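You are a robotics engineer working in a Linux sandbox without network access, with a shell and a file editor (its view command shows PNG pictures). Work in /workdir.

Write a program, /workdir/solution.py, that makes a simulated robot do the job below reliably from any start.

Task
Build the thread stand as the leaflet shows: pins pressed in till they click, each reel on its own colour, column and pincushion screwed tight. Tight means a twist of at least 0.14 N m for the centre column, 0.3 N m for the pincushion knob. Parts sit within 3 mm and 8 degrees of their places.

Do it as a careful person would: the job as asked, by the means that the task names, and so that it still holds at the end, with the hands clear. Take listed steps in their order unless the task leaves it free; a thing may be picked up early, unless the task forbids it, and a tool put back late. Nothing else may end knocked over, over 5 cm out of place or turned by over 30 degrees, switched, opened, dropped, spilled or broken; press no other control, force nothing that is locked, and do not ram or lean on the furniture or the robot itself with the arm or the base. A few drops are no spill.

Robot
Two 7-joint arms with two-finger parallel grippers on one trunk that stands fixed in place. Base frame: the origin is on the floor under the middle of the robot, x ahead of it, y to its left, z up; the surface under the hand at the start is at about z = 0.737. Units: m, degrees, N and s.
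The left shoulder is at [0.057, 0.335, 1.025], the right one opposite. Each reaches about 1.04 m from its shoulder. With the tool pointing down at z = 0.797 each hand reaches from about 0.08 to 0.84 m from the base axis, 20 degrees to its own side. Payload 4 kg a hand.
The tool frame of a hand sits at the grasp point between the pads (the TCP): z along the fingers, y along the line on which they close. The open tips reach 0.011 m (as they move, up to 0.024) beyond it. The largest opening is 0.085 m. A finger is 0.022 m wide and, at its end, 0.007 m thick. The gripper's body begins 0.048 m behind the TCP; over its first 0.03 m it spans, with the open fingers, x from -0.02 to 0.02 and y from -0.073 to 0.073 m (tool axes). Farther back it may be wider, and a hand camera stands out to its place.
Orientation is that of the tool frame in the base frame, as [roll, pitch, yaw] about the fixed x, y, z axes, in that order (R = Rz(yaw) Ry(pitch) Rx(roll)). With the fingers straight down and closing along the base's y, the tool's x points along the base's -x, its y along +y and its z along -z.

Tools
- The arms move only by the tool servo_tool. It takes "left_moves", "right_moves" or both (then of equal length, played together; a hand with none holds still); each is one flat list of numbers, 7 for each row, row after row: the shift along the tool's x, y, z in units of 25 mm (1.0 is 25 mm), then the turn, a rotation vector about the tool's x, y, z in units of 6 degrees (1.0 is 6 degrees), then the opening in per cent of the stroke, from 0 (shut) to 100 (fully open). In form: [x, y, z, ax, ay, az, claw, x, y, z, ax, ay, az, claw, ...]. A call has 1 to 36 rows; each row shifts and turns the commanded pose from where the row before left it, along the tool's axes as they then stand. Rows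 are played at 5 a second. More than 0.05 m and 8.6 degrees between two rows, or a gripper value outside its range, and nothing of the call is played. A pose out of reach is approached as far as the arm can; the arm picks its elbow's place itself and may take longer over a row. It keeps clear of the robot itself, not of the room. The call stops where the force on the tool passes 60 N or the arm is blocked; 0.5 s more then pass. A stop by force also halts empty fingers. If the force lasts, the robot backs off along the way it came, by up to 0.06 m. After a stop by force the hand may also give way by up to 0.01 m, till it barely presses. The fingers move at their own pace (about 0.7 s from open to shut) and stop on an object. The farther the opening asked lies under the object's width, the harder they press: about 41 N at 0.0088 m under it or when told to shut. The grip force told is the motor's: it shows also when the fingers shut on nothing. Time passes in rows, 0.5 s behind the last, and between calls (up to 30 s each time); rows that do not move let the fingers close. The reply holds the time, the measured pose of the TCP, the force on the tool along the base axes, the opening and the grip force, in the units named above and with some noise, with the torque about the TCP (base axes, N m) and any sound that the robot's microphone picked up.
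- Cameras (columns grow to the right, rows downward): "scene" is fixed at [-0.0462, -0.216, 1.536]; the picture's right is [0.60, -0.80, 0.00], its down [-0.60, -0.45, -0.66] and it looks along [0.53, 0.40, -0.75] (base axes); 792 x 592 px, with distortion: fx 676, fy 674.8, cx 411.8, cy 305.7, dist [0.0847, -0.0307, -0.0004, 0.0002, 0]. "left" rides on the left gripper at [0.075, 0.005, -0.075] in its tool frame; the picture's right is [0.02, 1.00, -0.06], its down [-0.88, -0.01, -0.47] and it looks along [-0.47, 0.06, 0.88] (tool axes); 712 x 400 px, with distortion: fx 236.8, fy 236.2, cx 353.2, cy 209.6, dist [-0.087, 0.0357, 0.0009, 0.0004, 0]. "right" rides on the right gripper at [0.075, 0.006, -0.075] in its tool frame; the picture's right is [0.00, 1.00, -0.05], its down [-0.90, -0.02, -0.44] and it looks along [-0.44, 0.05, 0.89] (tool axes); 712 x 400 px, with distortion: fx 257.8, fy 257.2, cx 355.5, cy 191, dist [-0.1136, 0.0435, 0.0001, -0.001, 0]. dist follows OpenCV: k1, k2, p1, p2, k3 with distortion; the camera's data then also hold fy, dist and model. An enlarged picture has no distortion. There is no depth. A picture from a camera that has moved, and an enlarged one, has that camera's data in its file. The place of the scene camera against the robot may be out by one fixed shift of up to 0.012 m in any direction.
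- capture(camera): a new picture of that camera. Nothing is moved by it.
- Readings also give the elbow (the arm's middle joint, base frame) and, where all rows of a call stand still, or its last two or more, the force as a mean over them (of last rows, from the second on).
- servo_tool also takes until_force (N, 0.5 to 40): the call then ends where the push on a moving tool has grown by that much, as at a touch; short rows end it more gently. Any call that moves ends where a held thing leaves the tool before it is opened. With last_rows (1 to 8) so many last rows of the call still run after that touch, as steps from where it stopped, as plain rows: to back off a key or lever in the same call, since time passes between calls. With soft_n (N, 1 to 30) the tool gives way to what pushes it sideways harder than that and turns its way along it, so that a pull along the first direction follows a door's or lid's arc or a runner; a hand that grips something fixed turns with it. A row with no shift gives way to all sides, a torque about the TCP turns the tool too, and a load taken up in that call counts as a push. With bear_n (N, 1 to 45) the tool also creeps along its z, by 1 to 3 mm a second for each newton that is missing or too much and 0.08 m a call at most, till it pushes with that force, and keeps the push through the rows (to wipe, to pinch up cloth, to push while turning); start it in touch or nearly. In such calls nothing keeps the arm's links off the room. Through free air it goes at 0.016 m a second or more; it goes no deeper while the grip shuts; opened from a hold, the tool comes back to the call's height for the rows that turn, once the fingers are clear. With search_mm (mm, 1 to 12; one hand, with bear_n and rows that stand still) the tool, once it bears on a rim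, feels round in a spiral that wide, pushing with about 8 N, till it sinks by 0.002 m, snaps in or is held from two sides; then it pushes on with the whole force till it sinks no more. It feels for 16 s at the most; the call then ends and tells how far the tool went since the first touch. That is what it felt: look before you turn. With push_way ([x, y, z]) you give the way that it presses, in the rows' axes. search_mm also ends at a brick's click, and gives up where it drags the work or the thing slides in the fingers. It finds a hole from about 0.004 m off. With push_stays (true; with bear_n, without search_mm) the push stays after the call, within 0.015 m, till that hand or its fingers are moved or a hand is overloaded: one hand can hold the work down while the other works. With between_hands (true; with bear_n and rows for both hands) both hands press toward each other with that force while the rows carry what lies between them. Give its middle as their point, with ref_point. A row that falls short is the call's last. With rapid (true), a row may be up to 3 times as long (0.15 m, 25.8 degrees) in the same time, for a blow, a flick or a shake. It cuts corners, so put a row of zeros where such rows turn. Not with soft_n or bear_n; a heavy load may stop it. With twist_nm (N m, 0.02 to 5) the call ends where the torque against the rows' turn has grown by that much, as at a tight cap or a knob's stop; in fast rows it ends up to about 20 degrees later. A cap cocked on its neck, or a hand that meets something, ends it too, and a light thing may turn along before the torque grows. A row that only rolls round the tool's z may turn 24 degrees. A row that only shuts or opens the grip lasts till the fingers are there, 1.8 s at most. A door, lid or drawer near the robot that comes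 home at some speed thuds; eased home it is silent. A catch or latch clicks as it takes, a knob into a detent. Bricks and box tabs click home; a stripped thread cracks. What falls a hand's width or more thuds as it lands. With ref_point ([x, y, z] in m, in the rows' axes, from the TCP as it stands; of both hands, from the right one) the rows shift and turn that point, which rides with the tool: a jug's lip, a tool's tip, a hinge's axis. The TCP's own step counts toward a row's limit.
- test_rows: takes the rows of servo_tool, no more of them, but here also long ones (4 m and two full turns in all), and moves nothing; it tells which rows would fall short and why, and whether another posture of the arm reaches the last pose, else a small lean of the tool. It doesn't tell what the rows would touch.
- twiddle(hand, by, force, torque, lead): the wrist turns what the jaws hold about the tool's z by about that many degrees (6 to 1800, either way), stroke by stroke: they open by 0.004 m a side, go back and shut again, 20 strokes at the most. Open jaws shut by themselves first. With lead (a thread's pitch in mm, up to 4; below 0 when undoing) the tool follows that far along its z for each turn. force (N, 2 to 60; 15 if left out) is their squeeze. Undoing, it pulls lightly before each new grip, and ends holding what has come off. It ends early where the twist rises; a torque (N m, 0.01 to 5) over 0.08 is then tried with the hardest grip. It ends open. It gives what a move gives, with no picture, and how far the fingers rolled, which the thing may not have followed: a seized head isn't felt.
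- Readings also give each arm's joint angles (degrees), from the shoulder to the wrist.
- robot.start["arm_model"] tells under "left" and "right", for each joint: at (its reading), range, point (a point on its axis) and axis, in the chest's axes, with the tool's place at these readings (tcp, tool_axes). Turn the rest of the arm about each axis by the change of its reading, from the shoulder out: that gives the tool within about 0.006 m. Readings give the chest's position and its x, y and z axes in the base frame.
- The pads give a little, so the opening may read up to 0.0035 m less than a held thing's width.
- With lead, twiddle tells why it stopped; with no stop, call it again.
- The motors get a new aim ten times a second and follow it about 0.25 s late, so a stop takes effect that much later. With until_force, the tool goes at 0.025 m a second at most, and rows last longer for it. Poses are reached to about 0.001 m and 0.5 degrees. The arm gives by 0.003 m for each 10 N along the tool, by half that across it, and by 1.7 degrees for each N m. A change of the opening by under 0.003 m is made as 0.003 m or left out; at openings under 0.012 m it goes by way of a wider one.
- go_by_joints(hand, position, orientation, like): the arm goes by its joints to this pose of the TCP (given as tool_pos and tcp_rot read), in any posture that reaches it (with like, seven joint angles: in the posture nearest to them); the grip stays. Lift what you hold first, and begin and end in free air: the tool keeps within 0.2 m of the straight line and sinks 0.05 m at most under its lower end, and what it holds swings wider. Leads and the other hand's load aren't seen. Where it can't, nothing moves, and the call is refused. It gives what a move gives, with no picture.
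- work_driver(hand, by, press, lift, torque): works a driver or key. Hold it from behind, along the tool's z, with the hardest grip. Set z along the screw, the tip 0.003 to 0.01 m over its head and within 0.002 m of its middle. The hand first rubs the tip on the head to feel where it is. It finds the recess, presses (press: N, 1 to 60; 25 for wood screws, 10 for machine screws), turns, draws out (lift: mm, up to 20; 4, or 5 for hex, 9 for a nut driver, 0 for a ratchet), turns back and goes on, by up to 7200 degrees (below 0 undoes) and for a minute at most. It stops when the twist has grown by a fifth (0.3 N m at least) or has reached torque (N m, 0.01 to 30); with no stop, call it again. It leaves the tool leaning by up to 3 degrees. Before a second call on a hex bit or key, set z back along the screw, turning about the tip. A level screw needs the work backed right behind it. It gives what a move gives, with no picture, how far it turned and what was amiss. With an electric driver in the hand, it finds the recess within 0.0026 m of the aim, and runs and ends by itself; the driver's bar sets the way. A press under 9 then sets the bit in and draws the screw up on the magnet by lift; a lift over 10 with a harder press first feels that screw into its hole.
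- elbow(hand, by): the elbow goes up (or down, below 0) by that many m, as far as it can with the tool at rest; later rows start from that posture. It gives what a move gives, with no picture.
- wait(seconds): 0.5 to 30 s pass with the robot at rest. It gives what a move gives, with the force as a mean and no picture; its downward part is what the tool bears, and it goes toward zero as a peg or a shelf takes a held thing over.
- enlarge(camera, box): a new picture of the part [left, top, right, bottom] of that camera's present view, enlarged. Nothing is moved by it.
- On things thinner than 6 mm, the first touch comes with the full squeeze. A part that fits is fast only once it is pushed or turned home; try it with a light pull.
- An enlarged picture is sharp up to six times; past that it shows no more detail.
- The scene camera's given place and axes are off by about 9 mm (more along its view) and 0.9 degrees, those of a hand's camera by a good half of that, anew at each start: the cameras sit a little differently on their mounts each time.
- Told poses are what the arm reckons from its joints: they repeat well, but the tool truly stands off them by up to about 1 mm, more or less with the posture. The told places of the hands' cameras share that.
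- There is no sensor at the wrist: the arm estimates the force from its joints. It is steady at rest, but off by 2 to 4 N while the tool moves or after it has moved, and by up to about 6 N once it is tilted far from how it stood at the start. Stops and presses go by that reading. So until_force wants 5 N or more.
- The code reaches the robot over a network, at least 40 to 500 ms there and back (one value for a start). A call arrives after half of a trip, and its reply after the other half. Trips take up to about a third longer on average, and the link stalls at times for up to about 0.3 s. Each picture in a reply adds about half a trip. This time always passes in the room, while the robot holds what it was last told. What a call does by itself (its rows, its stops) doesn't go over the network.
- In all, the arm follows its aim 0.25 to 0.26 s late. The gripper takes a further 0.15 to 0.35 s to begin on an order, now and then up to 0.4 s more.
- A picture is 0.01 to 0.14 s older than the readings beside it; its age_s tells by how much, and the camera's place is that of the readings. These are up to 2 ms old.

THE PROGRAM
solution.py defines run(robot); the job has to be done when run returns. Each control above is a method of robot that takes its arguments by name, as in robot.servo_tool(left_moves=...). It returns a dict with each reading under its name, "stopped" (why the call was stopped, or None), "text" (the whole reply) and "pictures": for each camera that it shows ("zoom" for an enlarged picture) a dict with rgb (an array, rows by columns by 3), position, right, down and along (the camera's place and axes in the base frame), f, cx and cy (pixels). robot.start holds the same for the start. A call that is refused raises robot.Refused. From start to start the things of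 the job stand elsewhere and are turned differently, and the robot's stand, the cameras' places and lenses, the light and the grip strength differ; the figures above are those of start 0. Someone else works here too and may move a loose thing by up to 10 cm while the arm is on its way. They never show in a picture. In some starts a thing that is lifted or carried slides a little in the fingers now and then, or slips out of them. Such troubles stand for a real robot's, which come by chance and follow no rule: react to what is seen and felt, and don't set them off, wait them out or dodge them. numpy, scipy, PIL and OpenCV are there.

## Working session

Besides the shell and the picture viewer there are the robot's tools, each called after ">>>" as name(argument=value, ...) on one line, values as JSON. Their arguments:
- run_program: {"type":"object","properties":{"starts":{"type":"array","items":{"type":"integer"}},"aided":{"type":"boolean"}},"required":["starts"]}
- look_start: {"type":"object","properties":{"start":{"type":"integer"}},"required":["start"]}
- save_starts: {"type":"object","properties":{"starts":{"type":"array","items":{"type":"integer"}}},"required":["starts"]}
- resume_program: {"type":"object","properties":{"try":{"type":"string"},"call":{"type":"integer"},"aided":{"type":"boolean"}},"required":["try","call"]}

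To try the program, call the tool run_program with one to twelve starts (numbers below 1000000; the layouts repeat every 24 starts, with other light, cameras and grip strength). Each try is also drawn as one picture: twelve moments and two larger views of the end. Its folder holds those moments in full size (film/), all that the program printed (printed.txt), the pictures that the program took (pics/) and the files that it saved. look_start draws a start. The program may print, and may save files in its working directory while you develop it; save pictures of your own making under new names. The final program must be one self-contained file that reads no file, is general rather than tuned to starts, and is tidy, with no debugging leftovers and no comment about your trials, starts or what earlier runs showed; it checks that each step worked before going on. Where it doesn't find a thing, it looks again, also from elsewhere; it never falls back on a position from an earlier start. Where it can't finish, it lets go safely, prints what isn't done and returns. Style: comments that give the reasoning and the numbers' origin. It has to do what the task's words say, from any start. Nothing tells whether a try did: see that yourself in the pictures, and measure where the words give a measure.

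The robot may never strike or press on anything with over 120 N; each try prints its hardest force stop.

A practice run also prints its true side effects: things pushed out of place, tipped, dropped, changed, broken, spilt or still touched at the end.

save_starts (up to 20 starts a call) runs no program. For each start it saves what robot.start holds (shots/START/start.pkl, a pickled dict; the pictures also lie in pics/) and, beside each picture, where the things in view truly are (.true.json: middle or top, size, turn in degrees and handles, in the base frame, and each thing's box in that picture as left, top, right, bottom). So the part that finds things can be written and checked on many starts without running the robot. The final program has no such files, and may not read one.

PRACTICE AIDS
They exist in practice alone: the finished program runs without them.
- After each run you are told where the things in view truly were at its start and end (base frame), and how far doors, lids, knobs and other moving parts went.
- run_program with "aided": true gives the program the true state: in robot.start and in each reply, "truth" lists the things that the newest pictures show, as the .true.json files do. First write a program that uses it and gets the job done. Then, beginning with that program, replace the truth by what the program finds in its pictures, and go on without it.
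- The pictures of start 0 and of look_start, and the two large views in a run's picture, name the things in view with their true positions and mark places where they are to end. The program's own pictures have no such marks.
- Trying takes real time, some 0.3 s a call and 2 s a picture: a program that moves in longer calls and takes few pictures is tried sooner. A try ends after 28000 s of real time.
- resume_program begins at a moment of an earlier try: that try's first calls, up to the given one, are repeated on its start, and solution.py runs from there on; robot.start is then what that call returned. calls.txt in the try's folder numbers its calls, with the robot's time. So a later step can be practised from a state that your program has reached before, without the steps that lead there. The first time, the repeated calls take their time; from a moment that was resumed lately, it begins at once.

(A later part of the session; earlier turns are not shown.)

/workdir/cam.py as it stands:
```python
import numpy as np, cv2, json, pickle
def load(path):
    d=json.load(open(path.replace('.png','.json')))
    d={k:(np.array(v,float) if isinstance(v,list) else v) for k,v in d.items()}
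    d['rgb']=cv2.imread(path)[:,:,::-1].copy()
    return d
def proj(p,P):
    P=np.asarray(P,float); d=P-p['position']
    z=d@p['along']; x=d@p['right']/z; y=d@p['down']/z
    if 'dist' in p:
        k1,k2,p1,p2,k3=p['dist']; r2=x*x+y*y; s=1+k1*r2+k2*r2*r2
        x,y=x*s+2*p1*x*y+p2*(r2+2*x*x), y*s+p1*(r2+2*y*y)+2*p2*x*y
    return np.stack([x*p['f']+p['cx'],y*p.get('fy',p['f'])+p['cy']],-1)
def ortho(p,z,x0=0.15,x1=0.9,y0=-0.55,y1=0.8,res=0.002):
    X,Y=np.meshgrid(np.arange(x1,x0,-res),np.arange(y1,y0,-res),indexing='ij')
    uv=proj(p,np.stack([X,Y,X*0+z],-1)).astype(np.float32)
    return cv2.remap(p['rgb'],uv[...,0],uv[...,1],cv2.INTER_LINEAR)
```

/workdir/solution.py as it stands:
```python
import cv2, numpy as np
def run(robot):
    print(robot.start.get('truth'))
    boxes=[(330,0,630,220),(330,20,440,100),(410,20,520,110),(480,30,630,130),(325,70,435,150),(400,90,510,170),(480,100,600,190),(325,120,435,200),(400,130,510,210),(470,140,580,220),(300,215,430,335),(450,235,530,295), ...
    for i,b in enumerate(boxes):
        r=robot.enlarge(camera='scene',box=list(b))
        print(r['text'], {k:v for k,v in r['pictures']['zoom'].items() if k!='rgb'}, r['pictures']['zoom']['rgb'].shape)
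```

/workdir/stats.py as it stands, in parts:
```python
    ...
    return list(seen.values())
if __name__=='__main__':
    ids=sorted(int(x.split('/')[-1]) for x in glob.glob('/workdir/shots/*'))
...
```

```bash
cd /workdir; cat > lib0.py <<'E'
import cv2, numpy as np, time, pickle, os
from scipy.spatial.transform import Rotation as Rot
def down(yaw, pitch=0.0):
    return (Rot.from_euler('xyz',[180,0,yaw],degrees=True)*Rot.from_euler('y',pitch,degrees=True)).as_matrix()
class A:
    def __init__(s,robot):
        s.r=robot; s.last=robot.start; s.claw={'left':100,'right':100}; s.log=[]; s.T={}
        s.note(robot.start)
    def note(s,r):
        for t in r.get('truth') or []:
            s.T.setdefault(t['name'],[])
            s.T[t['name']]=[u for u in s.T[t['name']] if np.linalg.norm(np.array(u['centre'])-t['centre'])>0.005 and t['name'] in('spool pin','wound bobbin')]+[t]
    def pose(s,h):
        return np.array(s.last[h+'_tool_pos']), Rot.from_euler('xyz',s.last[h+'_tcp_rot'],degrees=True).as_matrix()
    def call(s,name,**k):
        t=time.time(); r=getattr(s.r,name)(**k)
        if 'left_tool_pos' in r: s.last=r
        s.note(r)
        h='left' if 'left_moves' in k or k.get('hand')=='left' else 'right'
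        ex=[l for l in r['text'].split('\n') if not l.startswith(('left_','right_','chest','time'))]
        print(name,{a:b for a,b in k.items() if 'moves' not in a},'real %.1f'%(time.time()-t),'t',r.get('time'),list(r.get('pictures',{})),r['stopped'],ex)
        if 'left_tool_pos' in r: print('    ',h,[r[h+'_'+x] for x in ('tool_pos','tcp_rot','wrist_force','torque','finger_gap','grasp_force','joint angles')])
        return r
    def rows(s,h,p1,R1=None,claw=None,step=0.04,ang=8.0):
        p0,R0=s.pose(h)
        if R1 is None: R1=R0
        if claw is not None: s.claw[h]=claw
        rv=Rot.from_matrix(R0.T@R1).as_rotvec()
        n=int(max(1,np.ceil(np.linalg.norm(p1-p0)/step),np.ceil(np.degrees(np.linalg.norm(rv))/ang)))
        out=[];R=R0
        for i in range(n):
            out+=list(R.T@(p1-p0)/n/0.025)+list(np.degrees(rv)/n/6)+[s.claw[h]]
            R=R@Rot.from_rotvec(rv/n).as_matrix()
        return [float(x) for x in out]
    def move(s,h,p1,R1=None,claw=None,step=0.04,**k):
        print('  aim',np.round(p1,4))
        return s.call('servo_tool',**{h+'_moves':s.rows(h,np.array(p1,float),R1,claw,step)},**k)
    def still(s,h,n=1,claw=None,**k):
        if claw is not None: s.claw[h]=claw
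        return s.call('servo_tool',**{h+'_moves':[0,0,0,0,0,0,s.claw[h]]*n},**k)
    def snap(s,h,tag='',box=None):
        r=s.call('capture',camera=h) if box is None else s.call('enlarge',camera=h,box=[int(b) for b in box])
        p=dict(r['pictures'][h if box is None else 'zoom'])
        p['rgb']=np.array(p['rgb']); p['hand']=h; p['tag']=tag; p['truth']=r.get('truth')
        if h!='scene': p['pose']=s.pose(h)
        s.log.append(p); return p
    def zoom(s,h,P,half,tag=''):
        c=s.r.start['pictures'][h]
        if h!='scene':
            p0=np.array(s.r.start[h+'_tool_pos']);R0=Rot.from_euler('xyz',s.r.start[h+'_tcp_rot'],degrees=True).as_matrix()
            p,R=s.pose(h); P=R0@R.T@(np.array(P)-p)+p0
        d=P-c['position']; z=d@c['along']; x=d@c['right']/z;y=d@c['down']/z; r2=x*x+y*y; k=1+c['dist'][0]*r2+c['dist'][1]*r2*r2
        u=c['cx']+c['f']*x*k; v=c['cy']+c['f']*y*k; H,W=c['rgb'].shape[:2]; hh=min(max(half/z*c['f'],H/12),H/2); hw=hh*W/H
        u=np.clip(u,hw,W-hw); v=np.clip(v,hh,H-hh)
        return s.snap(h,tag,[u-hw,v-hh,u+hw,v+hh])
    def save(s):
        pickle.dump(s.log,open('log.pkl','wb'))
E
cat lib0.py > solution.py; cat >> solution.py <<'E'
def run(robot):
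    a=A(robot); print(os.getcwd())
    b=np.array(a.T['thread stand base'][0]['centre']); zt=a.T['thread stand base'][0]['foot_top_z'][0]
    a.move('right',[0.45,-0.35,1.02])
    for yaw,dz,pitch in ((180,0.16,0),(180,0.07,0),(120,0.09,0),(60,0.09,0),(0,0.09,0)):
        R=down(yaw,pitch); p=np.array([b[0],b[1],zt+dz+0.02])+R[:,0]*0.0
        r=a.move('left',p,R)
        a.snap('left','cal')
        a.zoom('left',b,0.085,'calz')
    print(r['text'])
    a.move('left',[b[0],b[1],zt+0.2],down(90))
    a.move('left',[0.63,0.45,zt+0.16],down(180))
    a.snap('left','rack'); a.zoom('left',np.array([0.63,0.45,zt+0.03]),0.07,'rackz')
    a.move('left',[0.624,0.362,zt+0.1],down(180),claw=30)
    a.snap('left','rack'); a.zoom('left',np.array([0.624,0.362,zt+0.04]),0.03,'rackz')
    a.move('right',[0.58,-0.0,zt+0.2],down(180))
    a.snap('right','col'); a.zoom('right',np.array([0.58,0.0,zt+0.05]),0.09,'colz')
    for k,v in a.T.items(): print(k,v)
    a.save()
E
```

```text
(no output)
```

>>> run_program(starts=[0], aided=true)

```text
start 0: the program ran to its end; ended at 23 s after 26 calls; force stops 0; side effects: none; picture: runs/006_start0/film.png
truly, at the start (base frame, m): thread stand base middle [0.538, 0.195, 0.764], turned -83.0 degrees; red cotton reel middle [0.402, 0.451, 0.768], turned 144.0 degrees; orange cotton reel middle [0.489, 0.404, 0.768], turned 115.0 degrees; yellow cotton reel middle [0.501, 0.625, 0.768], turned 83.0 degrees; green cotton reel middle [0.43, 0.375, 0.768], turned 128.0 degrees; blue cotton reel middle [0.516, 0.511, 0.768], turned -165.0 degrees; purple cotton reel middle [0.616, 0.558, 0.768], turned -11.0 degrees; wound bobbin middle [0.388, 0.243, 0.752], turned 49.0 degrees; wound bobbin middle [0.371,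 -0.151, 0.752], turned 22.0 degrees; wound bobbin middle [0.369, 0.106, 0.752], turned -87.0 degrees; wound bobbin middle [0.475, -0.112, 0.752], turned 75.0 degrees; wound bobbin middle [0.347, -0.095, 0.752], turned -36.0 degrees; bobbin tier middle [0.569, -0.179, 0.76], turned 107.0 degrees; spool pin middle [0.624, 0.362, 0.776], turned 114.0 degrees; spool pin middle [0.627, 0.394, 0.776], turned -19.0 degrees; spool pin middle [0.657, 0.443, 0.776], turned 81.0 degrees
truly, at the end (base frame, m): thread stand base middle [0.538, 0.195, 0.764], turned -83.0 degrees; red cotton reel middle [0.402, 0.451, 0.768], turned 144.0 degrees; orange cotton reel middle [0.489, 0.404, 0.768], turned 115.0 degrees; yellow cotton reel middle [0.501, 0.625, 0.768], turned 83.0 degrees; green cotton reel middle [0.43, 0.375, 0.768], turned 128.0 degrees; blue cotton reel middle [0.516, 0.511, 0.768], turned -165.0 degrees; purple cotton reel middle [0.616, 0.558, 0.768], turned -11.0 degrees; wound bobbin middle [0.388, 0.243, 0.752], turned 49.0 degrees; wound bobbin middle [0.371, -0.151, 0.752], turned 22.0 degrees; wound bobbin middle [0.369, 0.106, 0.752], turned -87.0 degrees; wound bobbin middle [0.475, -0.112, 0.752], turned 75.0 degrees; wound bobbin middle [0.347, -0.095, 0.752], turned -36.0 degrees; bobbin tier middle [0.569, -0.179, 0.76], turned 107.0 degrees; spool pin middle [0.624, 0.362, 0.776], turned 114.0 degrees; spool pin middle [0.627, 0.394, 0.776], turned -19.0 degrees; spool pin middle [0.657, 0.443, 0.776], turned 81.0 degrees
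ase [{'name': 'thread stand base', 'centre': [0.538, 0.195, 0.764], 'size': [0.177, 0.177, 0.035], 'yaw': -83.0, 'tilt': 0, 'foot_top_z': [0.746, 0.781]}]
red cotton reel [{'name': 'red cotton reel', 'centre': [0.402, 0.451, 0.768], 'size': [0.031, 0.029, 0.043], 'yaw': 144.0, 'tilt': 0, 'foot_top_z': [0.746, 0.789]}]
orange cotton reel [{'name': 'orange cotton reel', 'centre': [0.489, 0.404, 0.768], 'size': [0.031, 0.029, 0.043], 'yaw': 115.0, 'tilt': 0, 'foot_top_z': [0.746, 0.789]}]
yellow cotton reel [{'name': 'yellow cotton reel', 'centre': [0.501, 0.625, 0.768], 'size': [0.031, 0.029, 0.043], 'yaw': 83.0, 'tilt': 0, 'foot_top_z': [0.746, 0.789]}]
green cotton reel [{'name': 'green cotton reel', 'centre': [0.43, 0.375, 0.768], 'size': [0.031, 0.029, 0.043], 'yaw': 128.0, 'tilt': 0, 'foot_top_z': [0.746, 0.789]}]
blue cotton reel [{'name': 'blue cotton reel', 'centre': [0.516, 0.511, 0.768], 'size': [0.031, 0.029, 0.043], 'yaw': -165.0, 'tilt': 0, 'foot_top_z': [0.746, 0.789]}]
purple cotton reel [{'name': 'purple cotton reel', 'centre': [0.616, 0.558, 0.768], 'size': [0.031, 0.029, 0.043], 'yaw': -11.0, 'tilt': 0, 'foot_top_z': [0.746, 0.789]}]
wound bobbin [{'name': 'wound bobbin', 'centre': [0.388, 0.243, 0.752], 'size': [0.021, 0.021, 0.011], 'yaw': 49.0, 'tilt': 0, 'foot_top_z': [0.746, 0.757]}, {'name': 'wound bobbin', 'centre': [0.371, -0.151, 0.752], 'size': [0.021, 0.021, 0.011], 'yaw': 22.0, 'tilt': 0, 'foot_top_z': [0.746, 0.757]}, {'name': 'wound bobbin', 'centre': [0.369, 0.106, 0.752], 'size': [0.021, 0.021, 0.011], 'yaw': -87.0, 'tilt': 0, 'foot_top_z': [0.746, 0.757]}, {'name': 'wound bobbin', 'centre': [0.475, -0.112, 0.752], 'size': [0.021, 0.021, 0.011], 'yaw': 75.0, 'tilt': 0, 'foot_top_z': [0.746, 0.757]}, {'name': 'wound bobbin', 'centre': [0.347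, -0.095, 0.752], 'size': [0.021, 0.021, 0.011], 'yaw': -36.0, 'tilt': 0, 'foot_top_z': [0.746, 0.757]}]
bobbin tier [{'name': 'bobbin tier', 'centre': [0.569, -0.179, 0.76], 'size': [0.098, 0.094, 0.028], 'yaw': 107.0, 'tilt': 0, 'foot_top_z': [0.746, 0.773]}]
spool pin [{'name': 'spool pin', 'centre': [0.624, 0.362, 0.776], 'size': [0.006, 0.006, 0.061], 'yaw': 114.0, 'tilt': 0, 'foot_top_z': [0.746, 0.807]}, {'name': 'spool pin', 'centre': [0.627, 0.394, 0.776], 'size': [0.006, 0.006, 0.061], 'yaw': -19.0, 'tilt': 0, 'foot_top_z': [0.746, 0.807]}, {'name': 'spool pin', 'centre': [0.657, 0.443, 0.776], 'size': [0.006, 0.006, 0.061], 'yaw': 81.0, 'tilt': 0, 'foot_top_z': [0.746, 0.807]}]
```

```bash
cd /workdir; d=$(ls -d runs/* | tail -1); ls $d; cut -c1-420 $d/printed.txt | grep -v "cotton reel"
```

```text
calls.txt
film
film.png
log.pkl
pics
printed.txt
solution.py
/workdir/runs/006_start0
  aim [ 0.45 -0.35  1.02]
servo_tool {} real 1.8 t 2.2 [] None ["right joints allow a turn about the tool's z of: [360.0, 0.0]"]
     right [[0.4494, -0.3504, 1.0212], [179.9, 0.2, 179.9], [0.9, 1.8, 0.2], [-0.22, 0.09, -0.14], 0.0852, 0.0, [-29.4, 15.7, -33.6, 95.9, 9.0, 71.0, 173.8]]
  aim [0.538 0.195 0.926]
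servo_tool {} real 1.7 t 4.4 [] None ["left joints allow a turn about the tool's z of: [60.0, -360.0]"]
     left [[0.5375, 0.196, 0.927], [180.0, 0.0, -180.0], [1.2, -0.9, -1.3], [0.27, 0.26, 0.18], 0.0852, 0.0, [-11.5, 39.7, -47.0, 85.6, 30.3, 67.9, 139.5]]
capture {'camera': 'left'} real 0.8 t None ['left'] None ['taken']
enlarge {'camera': 'left', 'box': [185, 81, 477, 245]} real 0.8 t None ['zoom'] None ['2.30 times; it has an f, cx and cy of its own']
  aim [0.538 0.195 0.836]
servo_tool {} real 1.3 t 6.1 [] None ["left joints allow a turn about the tool's z of: [60.0, -360.0]"]
     left [[0.538, 0.194, 0.8361], [180.0, 0.0, -180.0], [1.2, -1.0, -1.0], [0.28, 0.34, 0.0], 0.0852, 0.2, [-9.1, 46.4, -42.4, 91.9, 36.1, 56.2, 134.8]]
capture {'camera': 'left'} real 1.6 t None ['left'] None ['taken']
enlarge {'camera': 'left', 'box': [114, 79, 549, 324]} real 0.9 t None ['zoom'] None ['1.53 times; it has an f, cx and cy of its own']
  aim [0.538 0.195 0.856]
servo_tool {} real 2.2 t 9.0 [] None ["left joints allow a turn about the tool's z of: [0.0, -360.0]"]
     left [[0.5381, 0.1955, 0.856], [-179.9, -0.1, 119.9], [0.8, -0.8, -0.4], [0.16, 0.2, 0.03], 0.0852, 0.1, [-21.4, 64.9, -80.2, 90.3, 64.5, 81.1, 175.5]]
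capture {'camera': 'left'} real 0.7 t None ['left'] None ['taken']
enlarge {'camera': 'left', 'box': [134, 80, 527, 301]} real 0.9 t None ['zoom'] None ['1.70 times; it has an f, cx and cy of its own']
  aim [0.538 0.195 0.856]
servo_tool {} real 1.5 t 11.0 [] None ['left hand out of reach, approached as far as the arm can: row 2 (row 2: joint 6, 7 at its end (1 is at the shoulder); short by 0.0 m and 6.0 degrees)', "left joints allow a turn about the tool's z of: [0.0, -350.0]"]
     left [[0.5385, 0.1957, 0.8555], [179.8, 0.1, 111.3], [1.0, -1.2, -0.4], [0.34, 0.18, -0.03], 0.0852, 0.1, [-16.4, 91.6, -116.6, 90.8, 91.6, 116.6, 175.2]]
capture {'camera': 'left'} real 0.8 t None ['left'] None ['taken']
enlarge {'camera': 'left', 'box': [132, 80, 526, 301]} real 1.2 t None ['zoom'] None ['1.70 times; it has an f, cx and cy of its own']
  aim [0.538 0.195 0.856]
servo_tool {} real 0.9 t 12.5 [] None ['left hand out of reach, approached as far as the arm can: row 1 (row 1: joint 6, 7 at its end (1 is at the shoulder); short by 0.0 m and 8.0 degrees)', "left joints allow a turn about the tool's z of: [0.0, -350.0]"]
     left [[0.5386, 0.1958, 0.8556], [179.8, 0.0, 111.3], [1.1, -1.2, -0.3], [0.33, 0.19, -0.03], 0.0852, 0.0, [-16.4, 91.6, -116.6, 90.8, 91.6, 116.6, 175.1]]
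capture {'camera': 'left'} real 0.8 t None ['left'] None ['taken']
enlarge {'camera': 'left', 'box': [132, 80, 526, 301]} real 0.7 t None ['zoom'] None ['1.70 times; it has an f, cx and cy of its own']
time: 12.5
left_tool_pos: [0.5386, 0.1958, 0.8556]
left_tcp_rot: [179.8, 0.0, 111.3]
left_wrist_force: [1.1, -1.2, -0.3]
left_torque: [0.33, 0.19, -0.03]
left_finger_gap: 0.0852
left_grasp_force: 0.0
left_joint angles: [-16.4, 91.6, -116.6, 90.8, 91.6, 116.6, 175.1]
left_elbow: [0.46, 0.463, 1.0192]
left hand out of reach, approached as far as the arm can: row 1 (row 1: joint 6, 7 at its end (1 is at the shoulder); short by 0.0 m and 8.0 degrees)
right_tool_pos: [0.4497, -0.35, 1.0211]
right_tcp_rot: [180.0, 0.1, 180.0]
right_wrist_force: [1.1, 2.1, 0.5]
right_torque: [-0.37, 0.13, -0.16]
right_finger_gap: 0.0852
right_grasp_force: 0.0
right_joint angles: [-29.2, 15.8, -33.6, 95.8, 9.1, 71.1, 173.6]
right_elbow: [0.1539, -0.3899, 1.4309]
left joints allow a turn about the tool's z of: [0.0, -350.0]
chest position: [-0.0001, 0.0, 1.0248]
chest axes: [[1.0, 0.0, 0.0], [0.0, 1.0, 0.0], [0.0, 0.0, 1.0]]
  aim [0.538 0.195 0.946]
servo_tool {} real 1.2 t 14.5 [] None ['left hand out of reach, approached as far as the arm can: row 1 (row 1: joint 6, 7 at its end (1 is at the shoulder); short by 0.029 m and 7.0 degrees)', "left joints allow a turn about the tool's z of: [0.0, -350.0]"]
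     left [[0.5378, 0.1966, 0.8564], [179.8, 0.0, 111.3], [0.6, -0.9, -0.4], [0.29, 0.16, -0.04], 0.0852, 0.1, [-16.2, 92.0, -117.4, 90.9, 92.0, 117.4, 175.0]]
  aim [0.63  0.45  0.906]
servo_tool {} real 2.0 t 16.9 [] None ["left joints allow a turn about the tool's z of: [20.0, -360.0]"]
     left [[0.6315, 0.4493, 0.9056], [-179.6, -0.3, 179.8], [0.8, -1.6, -1.1], [0.28, 0.21, -0.01], 0.0852, 0.1, [-39.6, 74.2, -95.9, 65.5, 77.4, 101.8, 152.2]]
capture {'camera': 'left'} real 1.5 t None ['left'] None ['taken']
enlarge {'camera': 'left', 'box': [196, 95, 470, 250]} real 0.9 t None ['zoom'] None ['2.45 times; it has an f, cx and cy of its own']
  aim [0.624 0.362 0.846]
servo_tool {} real 1.4 t 19.1 [] None ["left joints allow a turn about the tool's z of: [30.0, -360.0]"]
     left [[0.6237, 0.3621, 0.8454], [179.7, 0.1, -179.9], [0.2, -0.5, -1.2], [0.26, 0.12, 0.03], 0.026, 0.0, [-34.2, 78.4, -93.3, 75.5, 79.8, 96.1, 137.8]]
capture {'camera': 'left'} real 0.9 t None ['left'] None ['taken']
enlarge {'camera': 'left', 'box': [247, 164, 411, 257]} real 0.8 t None ['zoom'] None ['4.18 times; it has an f, cx and cy of its own']
  aim [ 0.58  -0.     0.946]
servo_tool {} real 3.4 t 22.9 [] None ["right joints allow a turn about the tool's z of: [340.0, -50.0]"]
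     right [[0.5806, -0.0013, 0.9472], [179.9, 0.1, 180.0], [-0.3, 0.9, -0.2], [-0.01, -0.2, -0.01], 0.0852, 0.0, [20.5, 49.9, -30.2, 53.0, 22.9, 81.8, 135.5]]
capture {'camera': 'right'} real 1.4 t None ['right'] None ['taken']
enlarge {'camera': 'right', 'box': [161, 55, 511, 251]} real 0.9 t None ['zoom'] None ['1.89 times; it has an f, cx and cy of its own']
thread stand base [{'name': 'thread stand base', 'centre': [0.538, 0.195, 0.764], 'size': [0.177, 0.177, 0.035], 'yaw': -83.0, 'tilt': 0, 'foot_top_z': [0.746, 0.781]}]
wound bobbin [{'name': 'wound bobbin', 'centre': [0.388, 0.243, 0.752], 'size': [0.021, 0.021, 0.011], 'yaw': 49.0, 'tilt': 0, 'foot_top_z': [0.746, 0.757]}, {'name': 'wound bobbin', 'centre': [0.371, -0.151, 0.752], 'size': [0.021, 0.021, 0.011], 'yaw': 22.0, 'tilt': 0, 'foot_top_z': [0.746, 0.757]}, {'name': 'wound bobbin', 'centre': [0.369, 0.106, 0.752], 'size': [0.021, 0.021, 0.011], 'yaw': -87.0, 'tilt': 0, 'fo
bobbin tier [{'name': 'bobbin tier', 'centre': [0.569, -0.179, 0.76], 'size': [0.098, 0.094, 0.028], 'yaw': 107.0, 'tilt': 0, 'foot_top_z': [0.746, 0.773]}]
spool pin [{'name': 'spool pin', 'centre': [0.624, 0.362, 0.776], 'size': [0.006, 0.006, 0.061], 'yaw': 114.0, 'tilt': 0, 'foot_top_z': [0.746, 0.807]}, {'name': 'spool pin', 'centre': [0.627, 0.394, 0.776], 'size': [0.006, 0.006, 0.061], 'yaw': -19.0, 'tilt': 0, 'foot_top_z': [0.746, 0.807]}, {'name': 'spool pin', 'centre': [0.657, 0.443, 0.776], 'size': [0.006, 0.006, 0.061], 'yaw': 81.0, 'tilt': 0, 'foot_top_z': [
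```

```bash
cd /workdir; cat > mont.py <<'E'
import sys,cv2,numpy as np,pickle
def mont(ims,out,cols=2,w=None):
    if w: ims=[cv2.resize(i,(w,int(round(w*400/712))),interpolation=cv2.INTER_AREA) for i in ims]
    H=max(i.shape[0] for i in ims);W=max(i.shape[1] for i in ims)
    ims=[np.pad(i,((0,H-i.shape[0]),(0,W-i.shape[1]),(0,0))) for i in ims]
    while len(ims)%cols: ims.append(ims[0]*0)
    cv2.imwrite(out,np.vstack([np.hstack(ims[k:k+cols]) for k in range(0,len(ims),cols)])[:,:,::-1])
if __name__=='__main__':
    import glob
    d=glob.glob(f'runs/{int(sys.argv[1]):03d}_start'+(sys.argv[5] if len(sys.argv)>5 else '*'))[0]
    ims=[]
    for n in eval('list(('+sys.argv[2]+',))'):
        f=glob.glob(f'{d}/pics/{n:03d}_*.png')[0]
        i=cv2.imread(f)[:,:,::-1].copy(); cv2.putText(i,str(n),(5,25),0,0.9,(255,255,0),2); ims.append(i)
    mont(ims,'v/m.png',int(sys.argv[3]) if len(sys.argv)>3 else 2,int(sys.argv[4]) if len(sys.argv)>4 else None)
E
python3 mont.py 6 3,4,11,12,13,14,15,16
```

```text
Traceback (most recent call last):
  File "/workdir/mont.py", line 13, in <module>
    f=glob.glob(f'{d}/pics/{n:03d}_*.png')[0]
      ~~~~~~~~~~~~~~~~~~~~~~~~~~~~~~~~~~~~^^^
IndexError: list index out of range
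```

View /workdir/v/m.png

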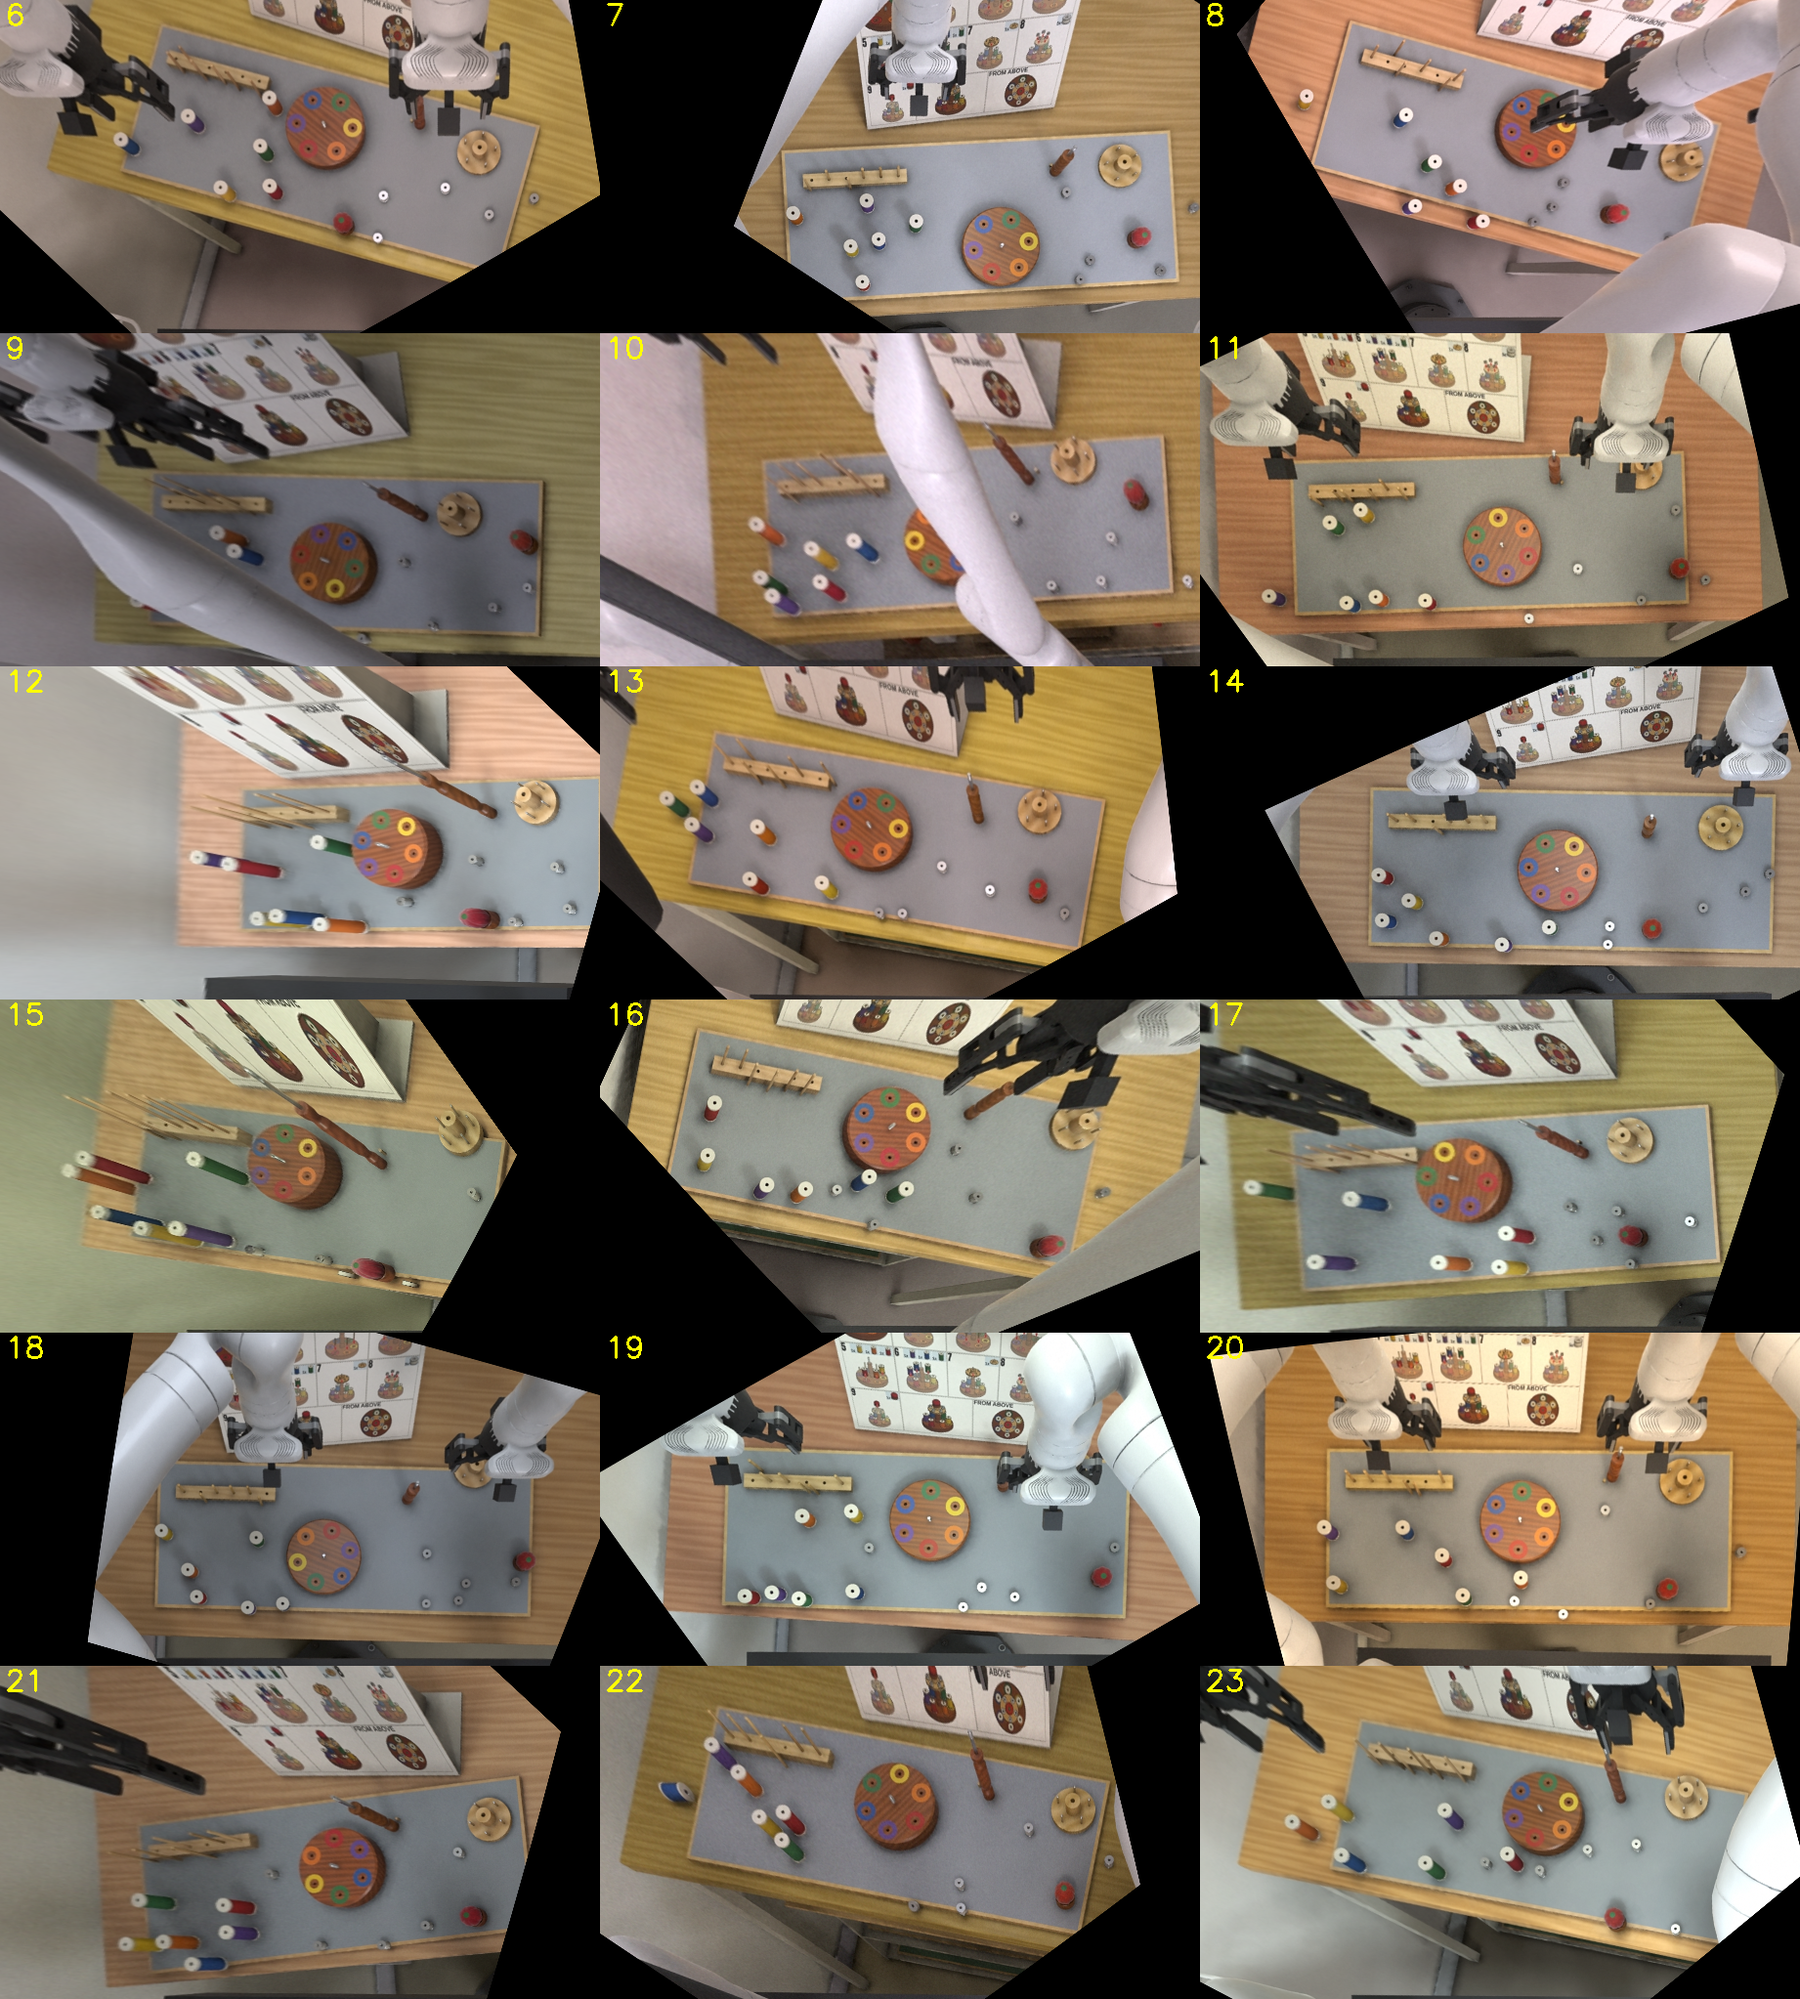

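```bash
cd /workdir; ls runs/006_start0/pics | grep png | tr '\n' ' '; cat > mont.py <<'E'
import sys,cv2,numpy as np,pickle,os
def mont(ims,out='/workdir/v/m.png',cols=2,w=None):
    if w: ims=[cv2.resize(i,(w,int(round(w*i.shape[0]/i.shape[1]))),interpolation=cv2.INTER_AREA) for i in ims]
    H=max(i.shape[0] for i in ims);W=max(i.shape[1] for i in ims)
    ims=[np.pad(i,((0,H-i.shape[0]),(0,W-i.shape[1]),(0,0))) for i in ims]
    while len(ims)%cols: ims.append(ims[0]*0)
    cv2.imwrite(out,np.vstack([np.hstack(ims[k:k+cols]) for k in range(0,len(ims),cols)])[:,:,::-1])
if __name__=='__main__':
    import glob
    if os.path.exists('v/m.png'): os.remove('v/m.png')
    d=glob.glob(f'runs/{int(sys.argv[1]):03d}_start*')[0]
    fs=sorted(f for f in glob.glob(f'{d}/pics/*.png') if '/000_' not in f)
    ims=[]
    for n in eval('np.r_['+sys.argv[2]+']'):
        i=cv2.imread(fs[n])[:,:,::-1].copy(); cv2.putText(i,str(n),(5,25),0,0.9,(255,255,0),2); ims.append(i)
    mont(ims,'v/m.png',int(sys.argv[3]) if len(sys.argv)>3 else 2,int(sys.argv[4]) if len(sys.argv)>4 else None)
E
python3 mont.py 6 2,3,10:16
```

```text
000_left.png 000_right.png 000_scene.png 003_left.png 004_zoom.png 007_left.png 008_zoom.png 010_left.png 011_zoom.png 013_left.png 015_zoom.png 017_left.png 018_zoom.png 022_left.png 023_zoom.png 025_left.png 026_zoom.png 029_right.png 030_zoom.png 
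```

View /workdir/v/m.png

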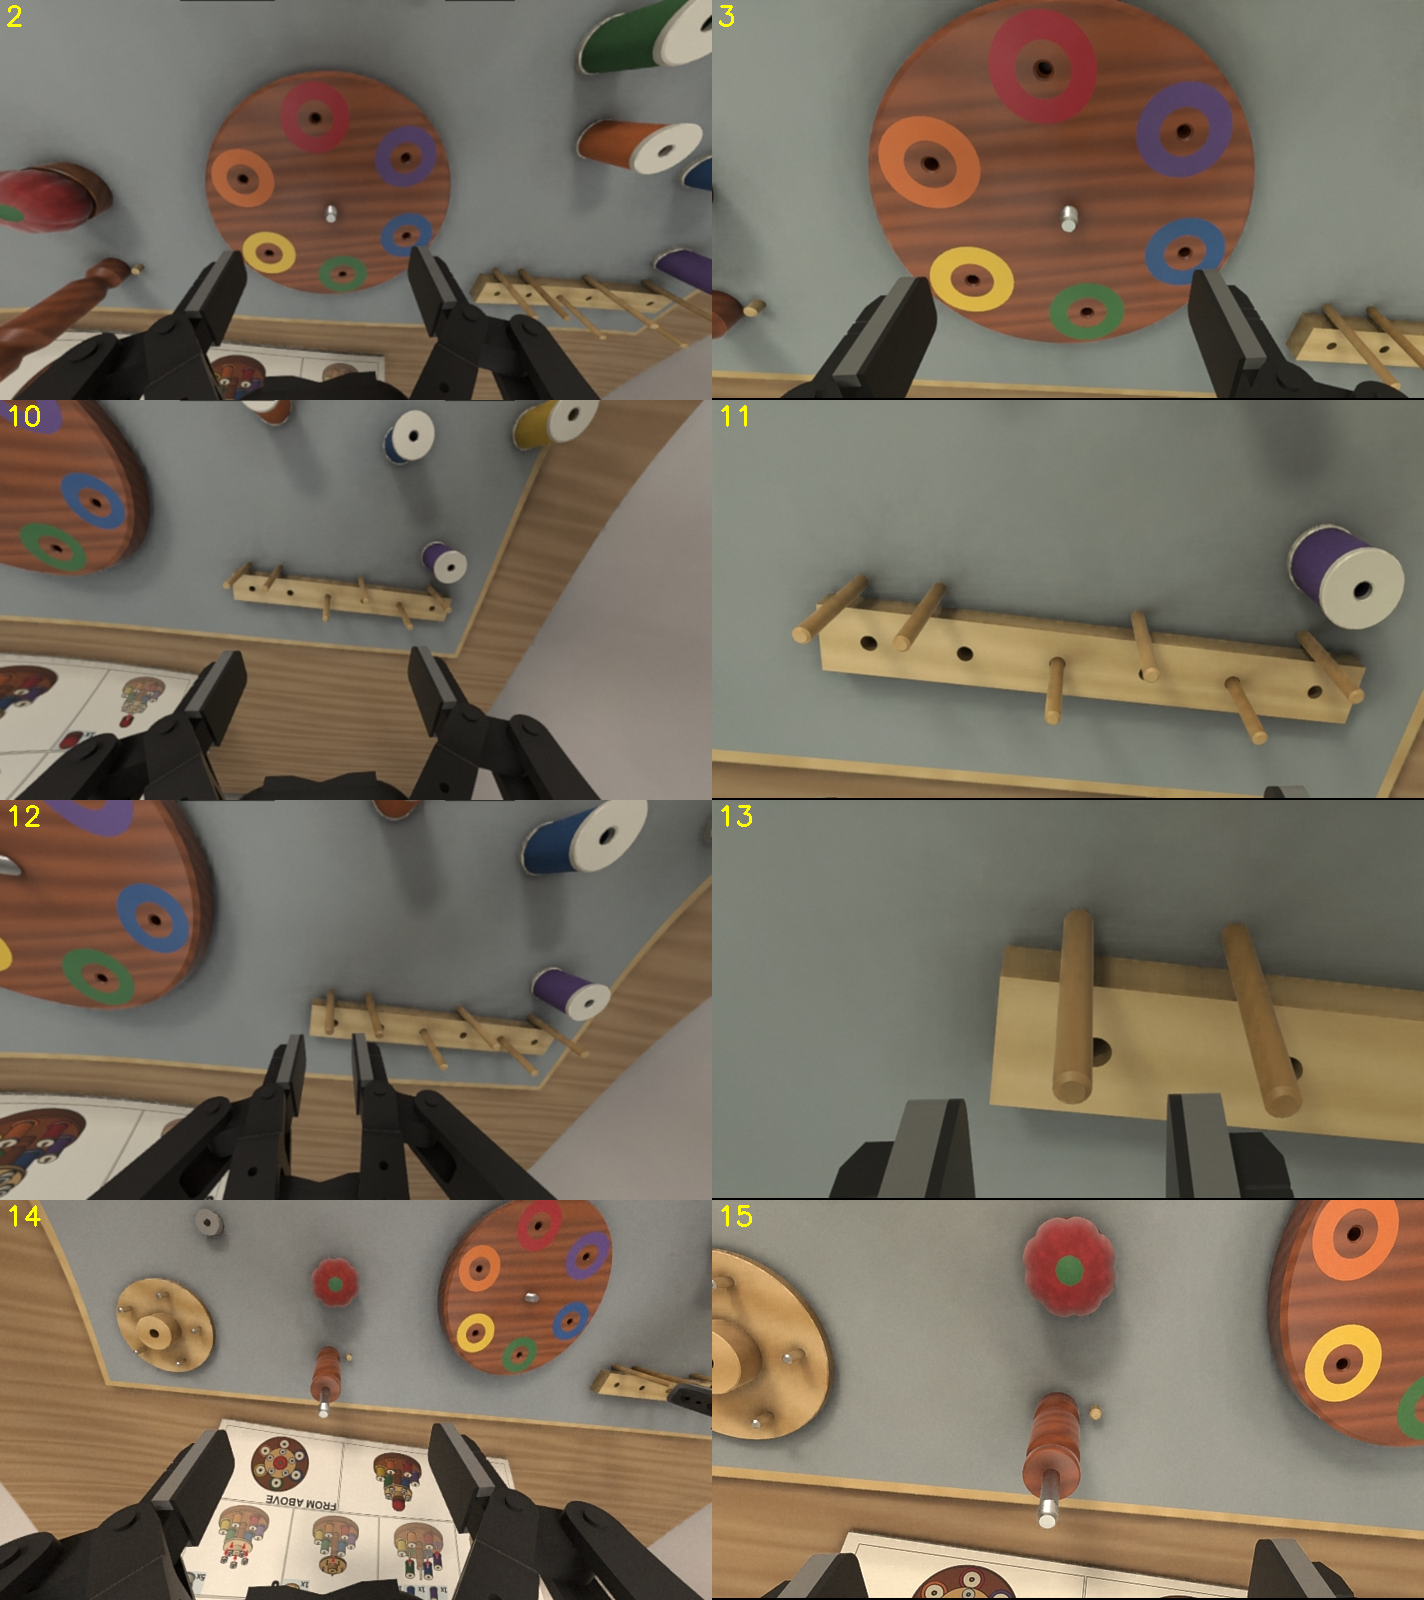

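```bash
cd /workdir; df -h . | tail -1; python3 - <<'E'
import pickle,numpy as np
from cam import *
L=pickle.load(open('runs/006_start0/log.pkl','rb'))
print([t['name'] for t in L[-1]['truth']], L[-1]['rgb'].shape, L[-1]['rgb'].dtype)
print(np.abs(L[-1]['rgb'].astype(int)-load('runs/006_start0/pics/030_zoom.png')['rgb']).max())
p=L[-1]
def hit(p,u,v,z):
    d=p['along']+(u-p['cx'])/p['f']*p['right']+(v-p['cy'])/p['f']*p['down']; return p['position']+d*(z-p['position'][2])/d[2]
print(hit(p,1069-712,68,0.785),hit(p,1056-712,212,0.746))
for p in L[::2]:
    P,R=p['pose']; print(np.round(R.T@(p['position']-P),4),np.round(R.T@p['along'],4))
E
cat lib0.py > solution.py; cat >> solution.py <<'E'
class B(A):
    def __init__(s,robot):
        A.__init__(s,robot); s.cmd={h:s.pose(h) for h in ('left','right')}
    def go(s,h,p1,R1,claw=None):
        p0,R0=s.cmd[h]; p1=np.array(p1,float)
        if claw is not None: s.claw[h]=claw
        rv=Rot.from_matrix(R0.T@R1).as_rotvec()
        n=int(max(1,np.ceil(np.linalg.norm(p1-p0)/0.045),np.ceil(np.degrees(np.linalg.norm(rv))/8.4)))
        out=[];R=R0
        for i in range(n):
            out+=list(R.T@(p1-p0)/n/0.025)+list(np.degrees(rv)/n/6)+[s.claw[h]]
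            R=R@Rot.from_rotvec(rv/n).as_matrix()
        s.cmd[h]=(p1,R1)
        def err():
            p,R=s.pose(h); return np.round((p-p1)*1000,1),np.round(Rot.from_matrix(R1.T@R).as_rotvec(degrees=True),2)
        s.last=r=s.r.servo_tool(**{h+'_moves':[float(x) for x in out]}); e=err()
        s.last=s.r.wait(seconds=0.5)
        print(h,n,*e,*err(),s.last[h+'_joint angles'],s.last[h+'_finger_gap'],r['stopped'],'reach' in r['text'])
    def call(s,name,**k):
        return getattr(s.r,name)(**k)
def run(robot):
    a=B(robot)
    b=np.array([0.538,0.195,0.766]); zt=0.746
    a.go('right',[0.45,-0.33,1.02],down(150))
    h='left'
    for yaw,dz,pitch,off in ((180,0.16,0,0.0),(180,0.07,0,0.02),(250,0.07,0,0.02),(320,0.07,0,0.02),(390,0.07,0,0.02),(390,0.16,0,0.0),(300,0.11,15,0.02),(200,0.11,-15,0.02)):
        R=down(yaw,pitch); p=b-R[:,2]*dz-R[:,0]*off
        a.go(h,p,R); a.zoom(h,b,0.1,'cal')
    for claw in (100,50,15,0):
        R=down(200); p=np.array([0.42,0.13,0.86]); a.go(h,p,R,claw); a.last=robot.wait(seconds=1); print(a.last['left_finger_gap']); a.zoom(h,p+[0,0,-0.015],0.012+0.00025*claw,'finger')
    for name,P,half in (('bobbin',[0.369,0.106,0.752],0.02),('reel',[0.43,0.375,0.768],0.035),('pin',[0.624,0.362,0.776],0.035)):
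        P=np.array(P)
        for yaw,pitch,d in ((200,0,0.08),(290,0,0.08),(290,-25,0.12)):
            R=down(yaw,pitch); a.go(h,P-R[:,2]*d,R,100); a.zoom(h,P,half,name)
    a.go(h,[0.45,0.5,1.0],down(220))
    h='right'
    for name,P,half,dd in (('tier',[0.569,-0.179,0.76],0.055,0),('cushion',[0.519,0.003,0.765],0.035,0.07),('column',[0.6,0.0,0.81],0.06,0.04)):
        P=np.array(P)
        for yaw,pitch,d in ((170,0,0.08),(90,0,0.08),(170,-30,0.13)):
            R=down(yaw,pitch); a.go(h,P-R[:,2]*(d+dd)-R[:,0]*0.02,R,100); a.zoom(h,P,half,name)
    for yaw,dz,pitch,off in ((170,0.15,0,0.0),(100,0.15,0,0.0),(30,0.15,0,0),(-40,0.15,0,0),(-110,0.15,0,0),(-110,0.15,-15,0),(-110,0.2,0,0)):
        R=down(yaw,pitch); p=b-R[:,2]*dz-[0.035,0.04,0]
        a.go(h,p,R); a.zoom(h,b,0.1,'cal')
    a.snap('scene')
    a.save()
E
```

```text
/dev/vda        252G  1.8G   80G   3% /
['thread stand base', 'red cotton reel', 'orange cotton reel', 'yellow cotton reel', 'green cotton reel', 'blue cotton reel', 'purple cotton reel', 'wound bobbin', 'wound bobbin', 'wound bobbin', 'wound bobbin', 'wound bobbin', 'bobbin tier', 'spool pin', 'spool pin', 'spool pin'] (398, 712, 3) uint8
0
[0.51926575 0.00098131 0.785     ] [ 0.59985461 -0.01017356  0.746     ]
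[ 0.0736  0.0052 -0.076 ] [-0.4744  0.0626  0.878 ]
[ 0.0733  0.006  -0.0762] [-0.4738  0.0629  0.8784]
[ 0.0733  0.0056 -0.0761] [-0.4727  0.0622  0.879 ]
[ 0.0736  0.0056 -0.0761] [-0.4725  0.0608  0.8792]
[ 0.0736  0.0056 -0.0762] [-0.4739  0.0614  0.8785]
[ 0.0737  0.0051 -0.0759] [-0.4751  0.0643  0.8775]
[ 0.0735  0.0057 -0.076 ] [-0.4736  0.0618  0.8786]
[ 0.0746  0.0065 -0.076 ] [-0.443   0.0489  0.8952]
```

```bash
cd /workdir; sed -i 's/\[0.6,0.0,0.81\]/[0.6,-0.01,0.81]/' solution.py
```

```text
(no output)
```

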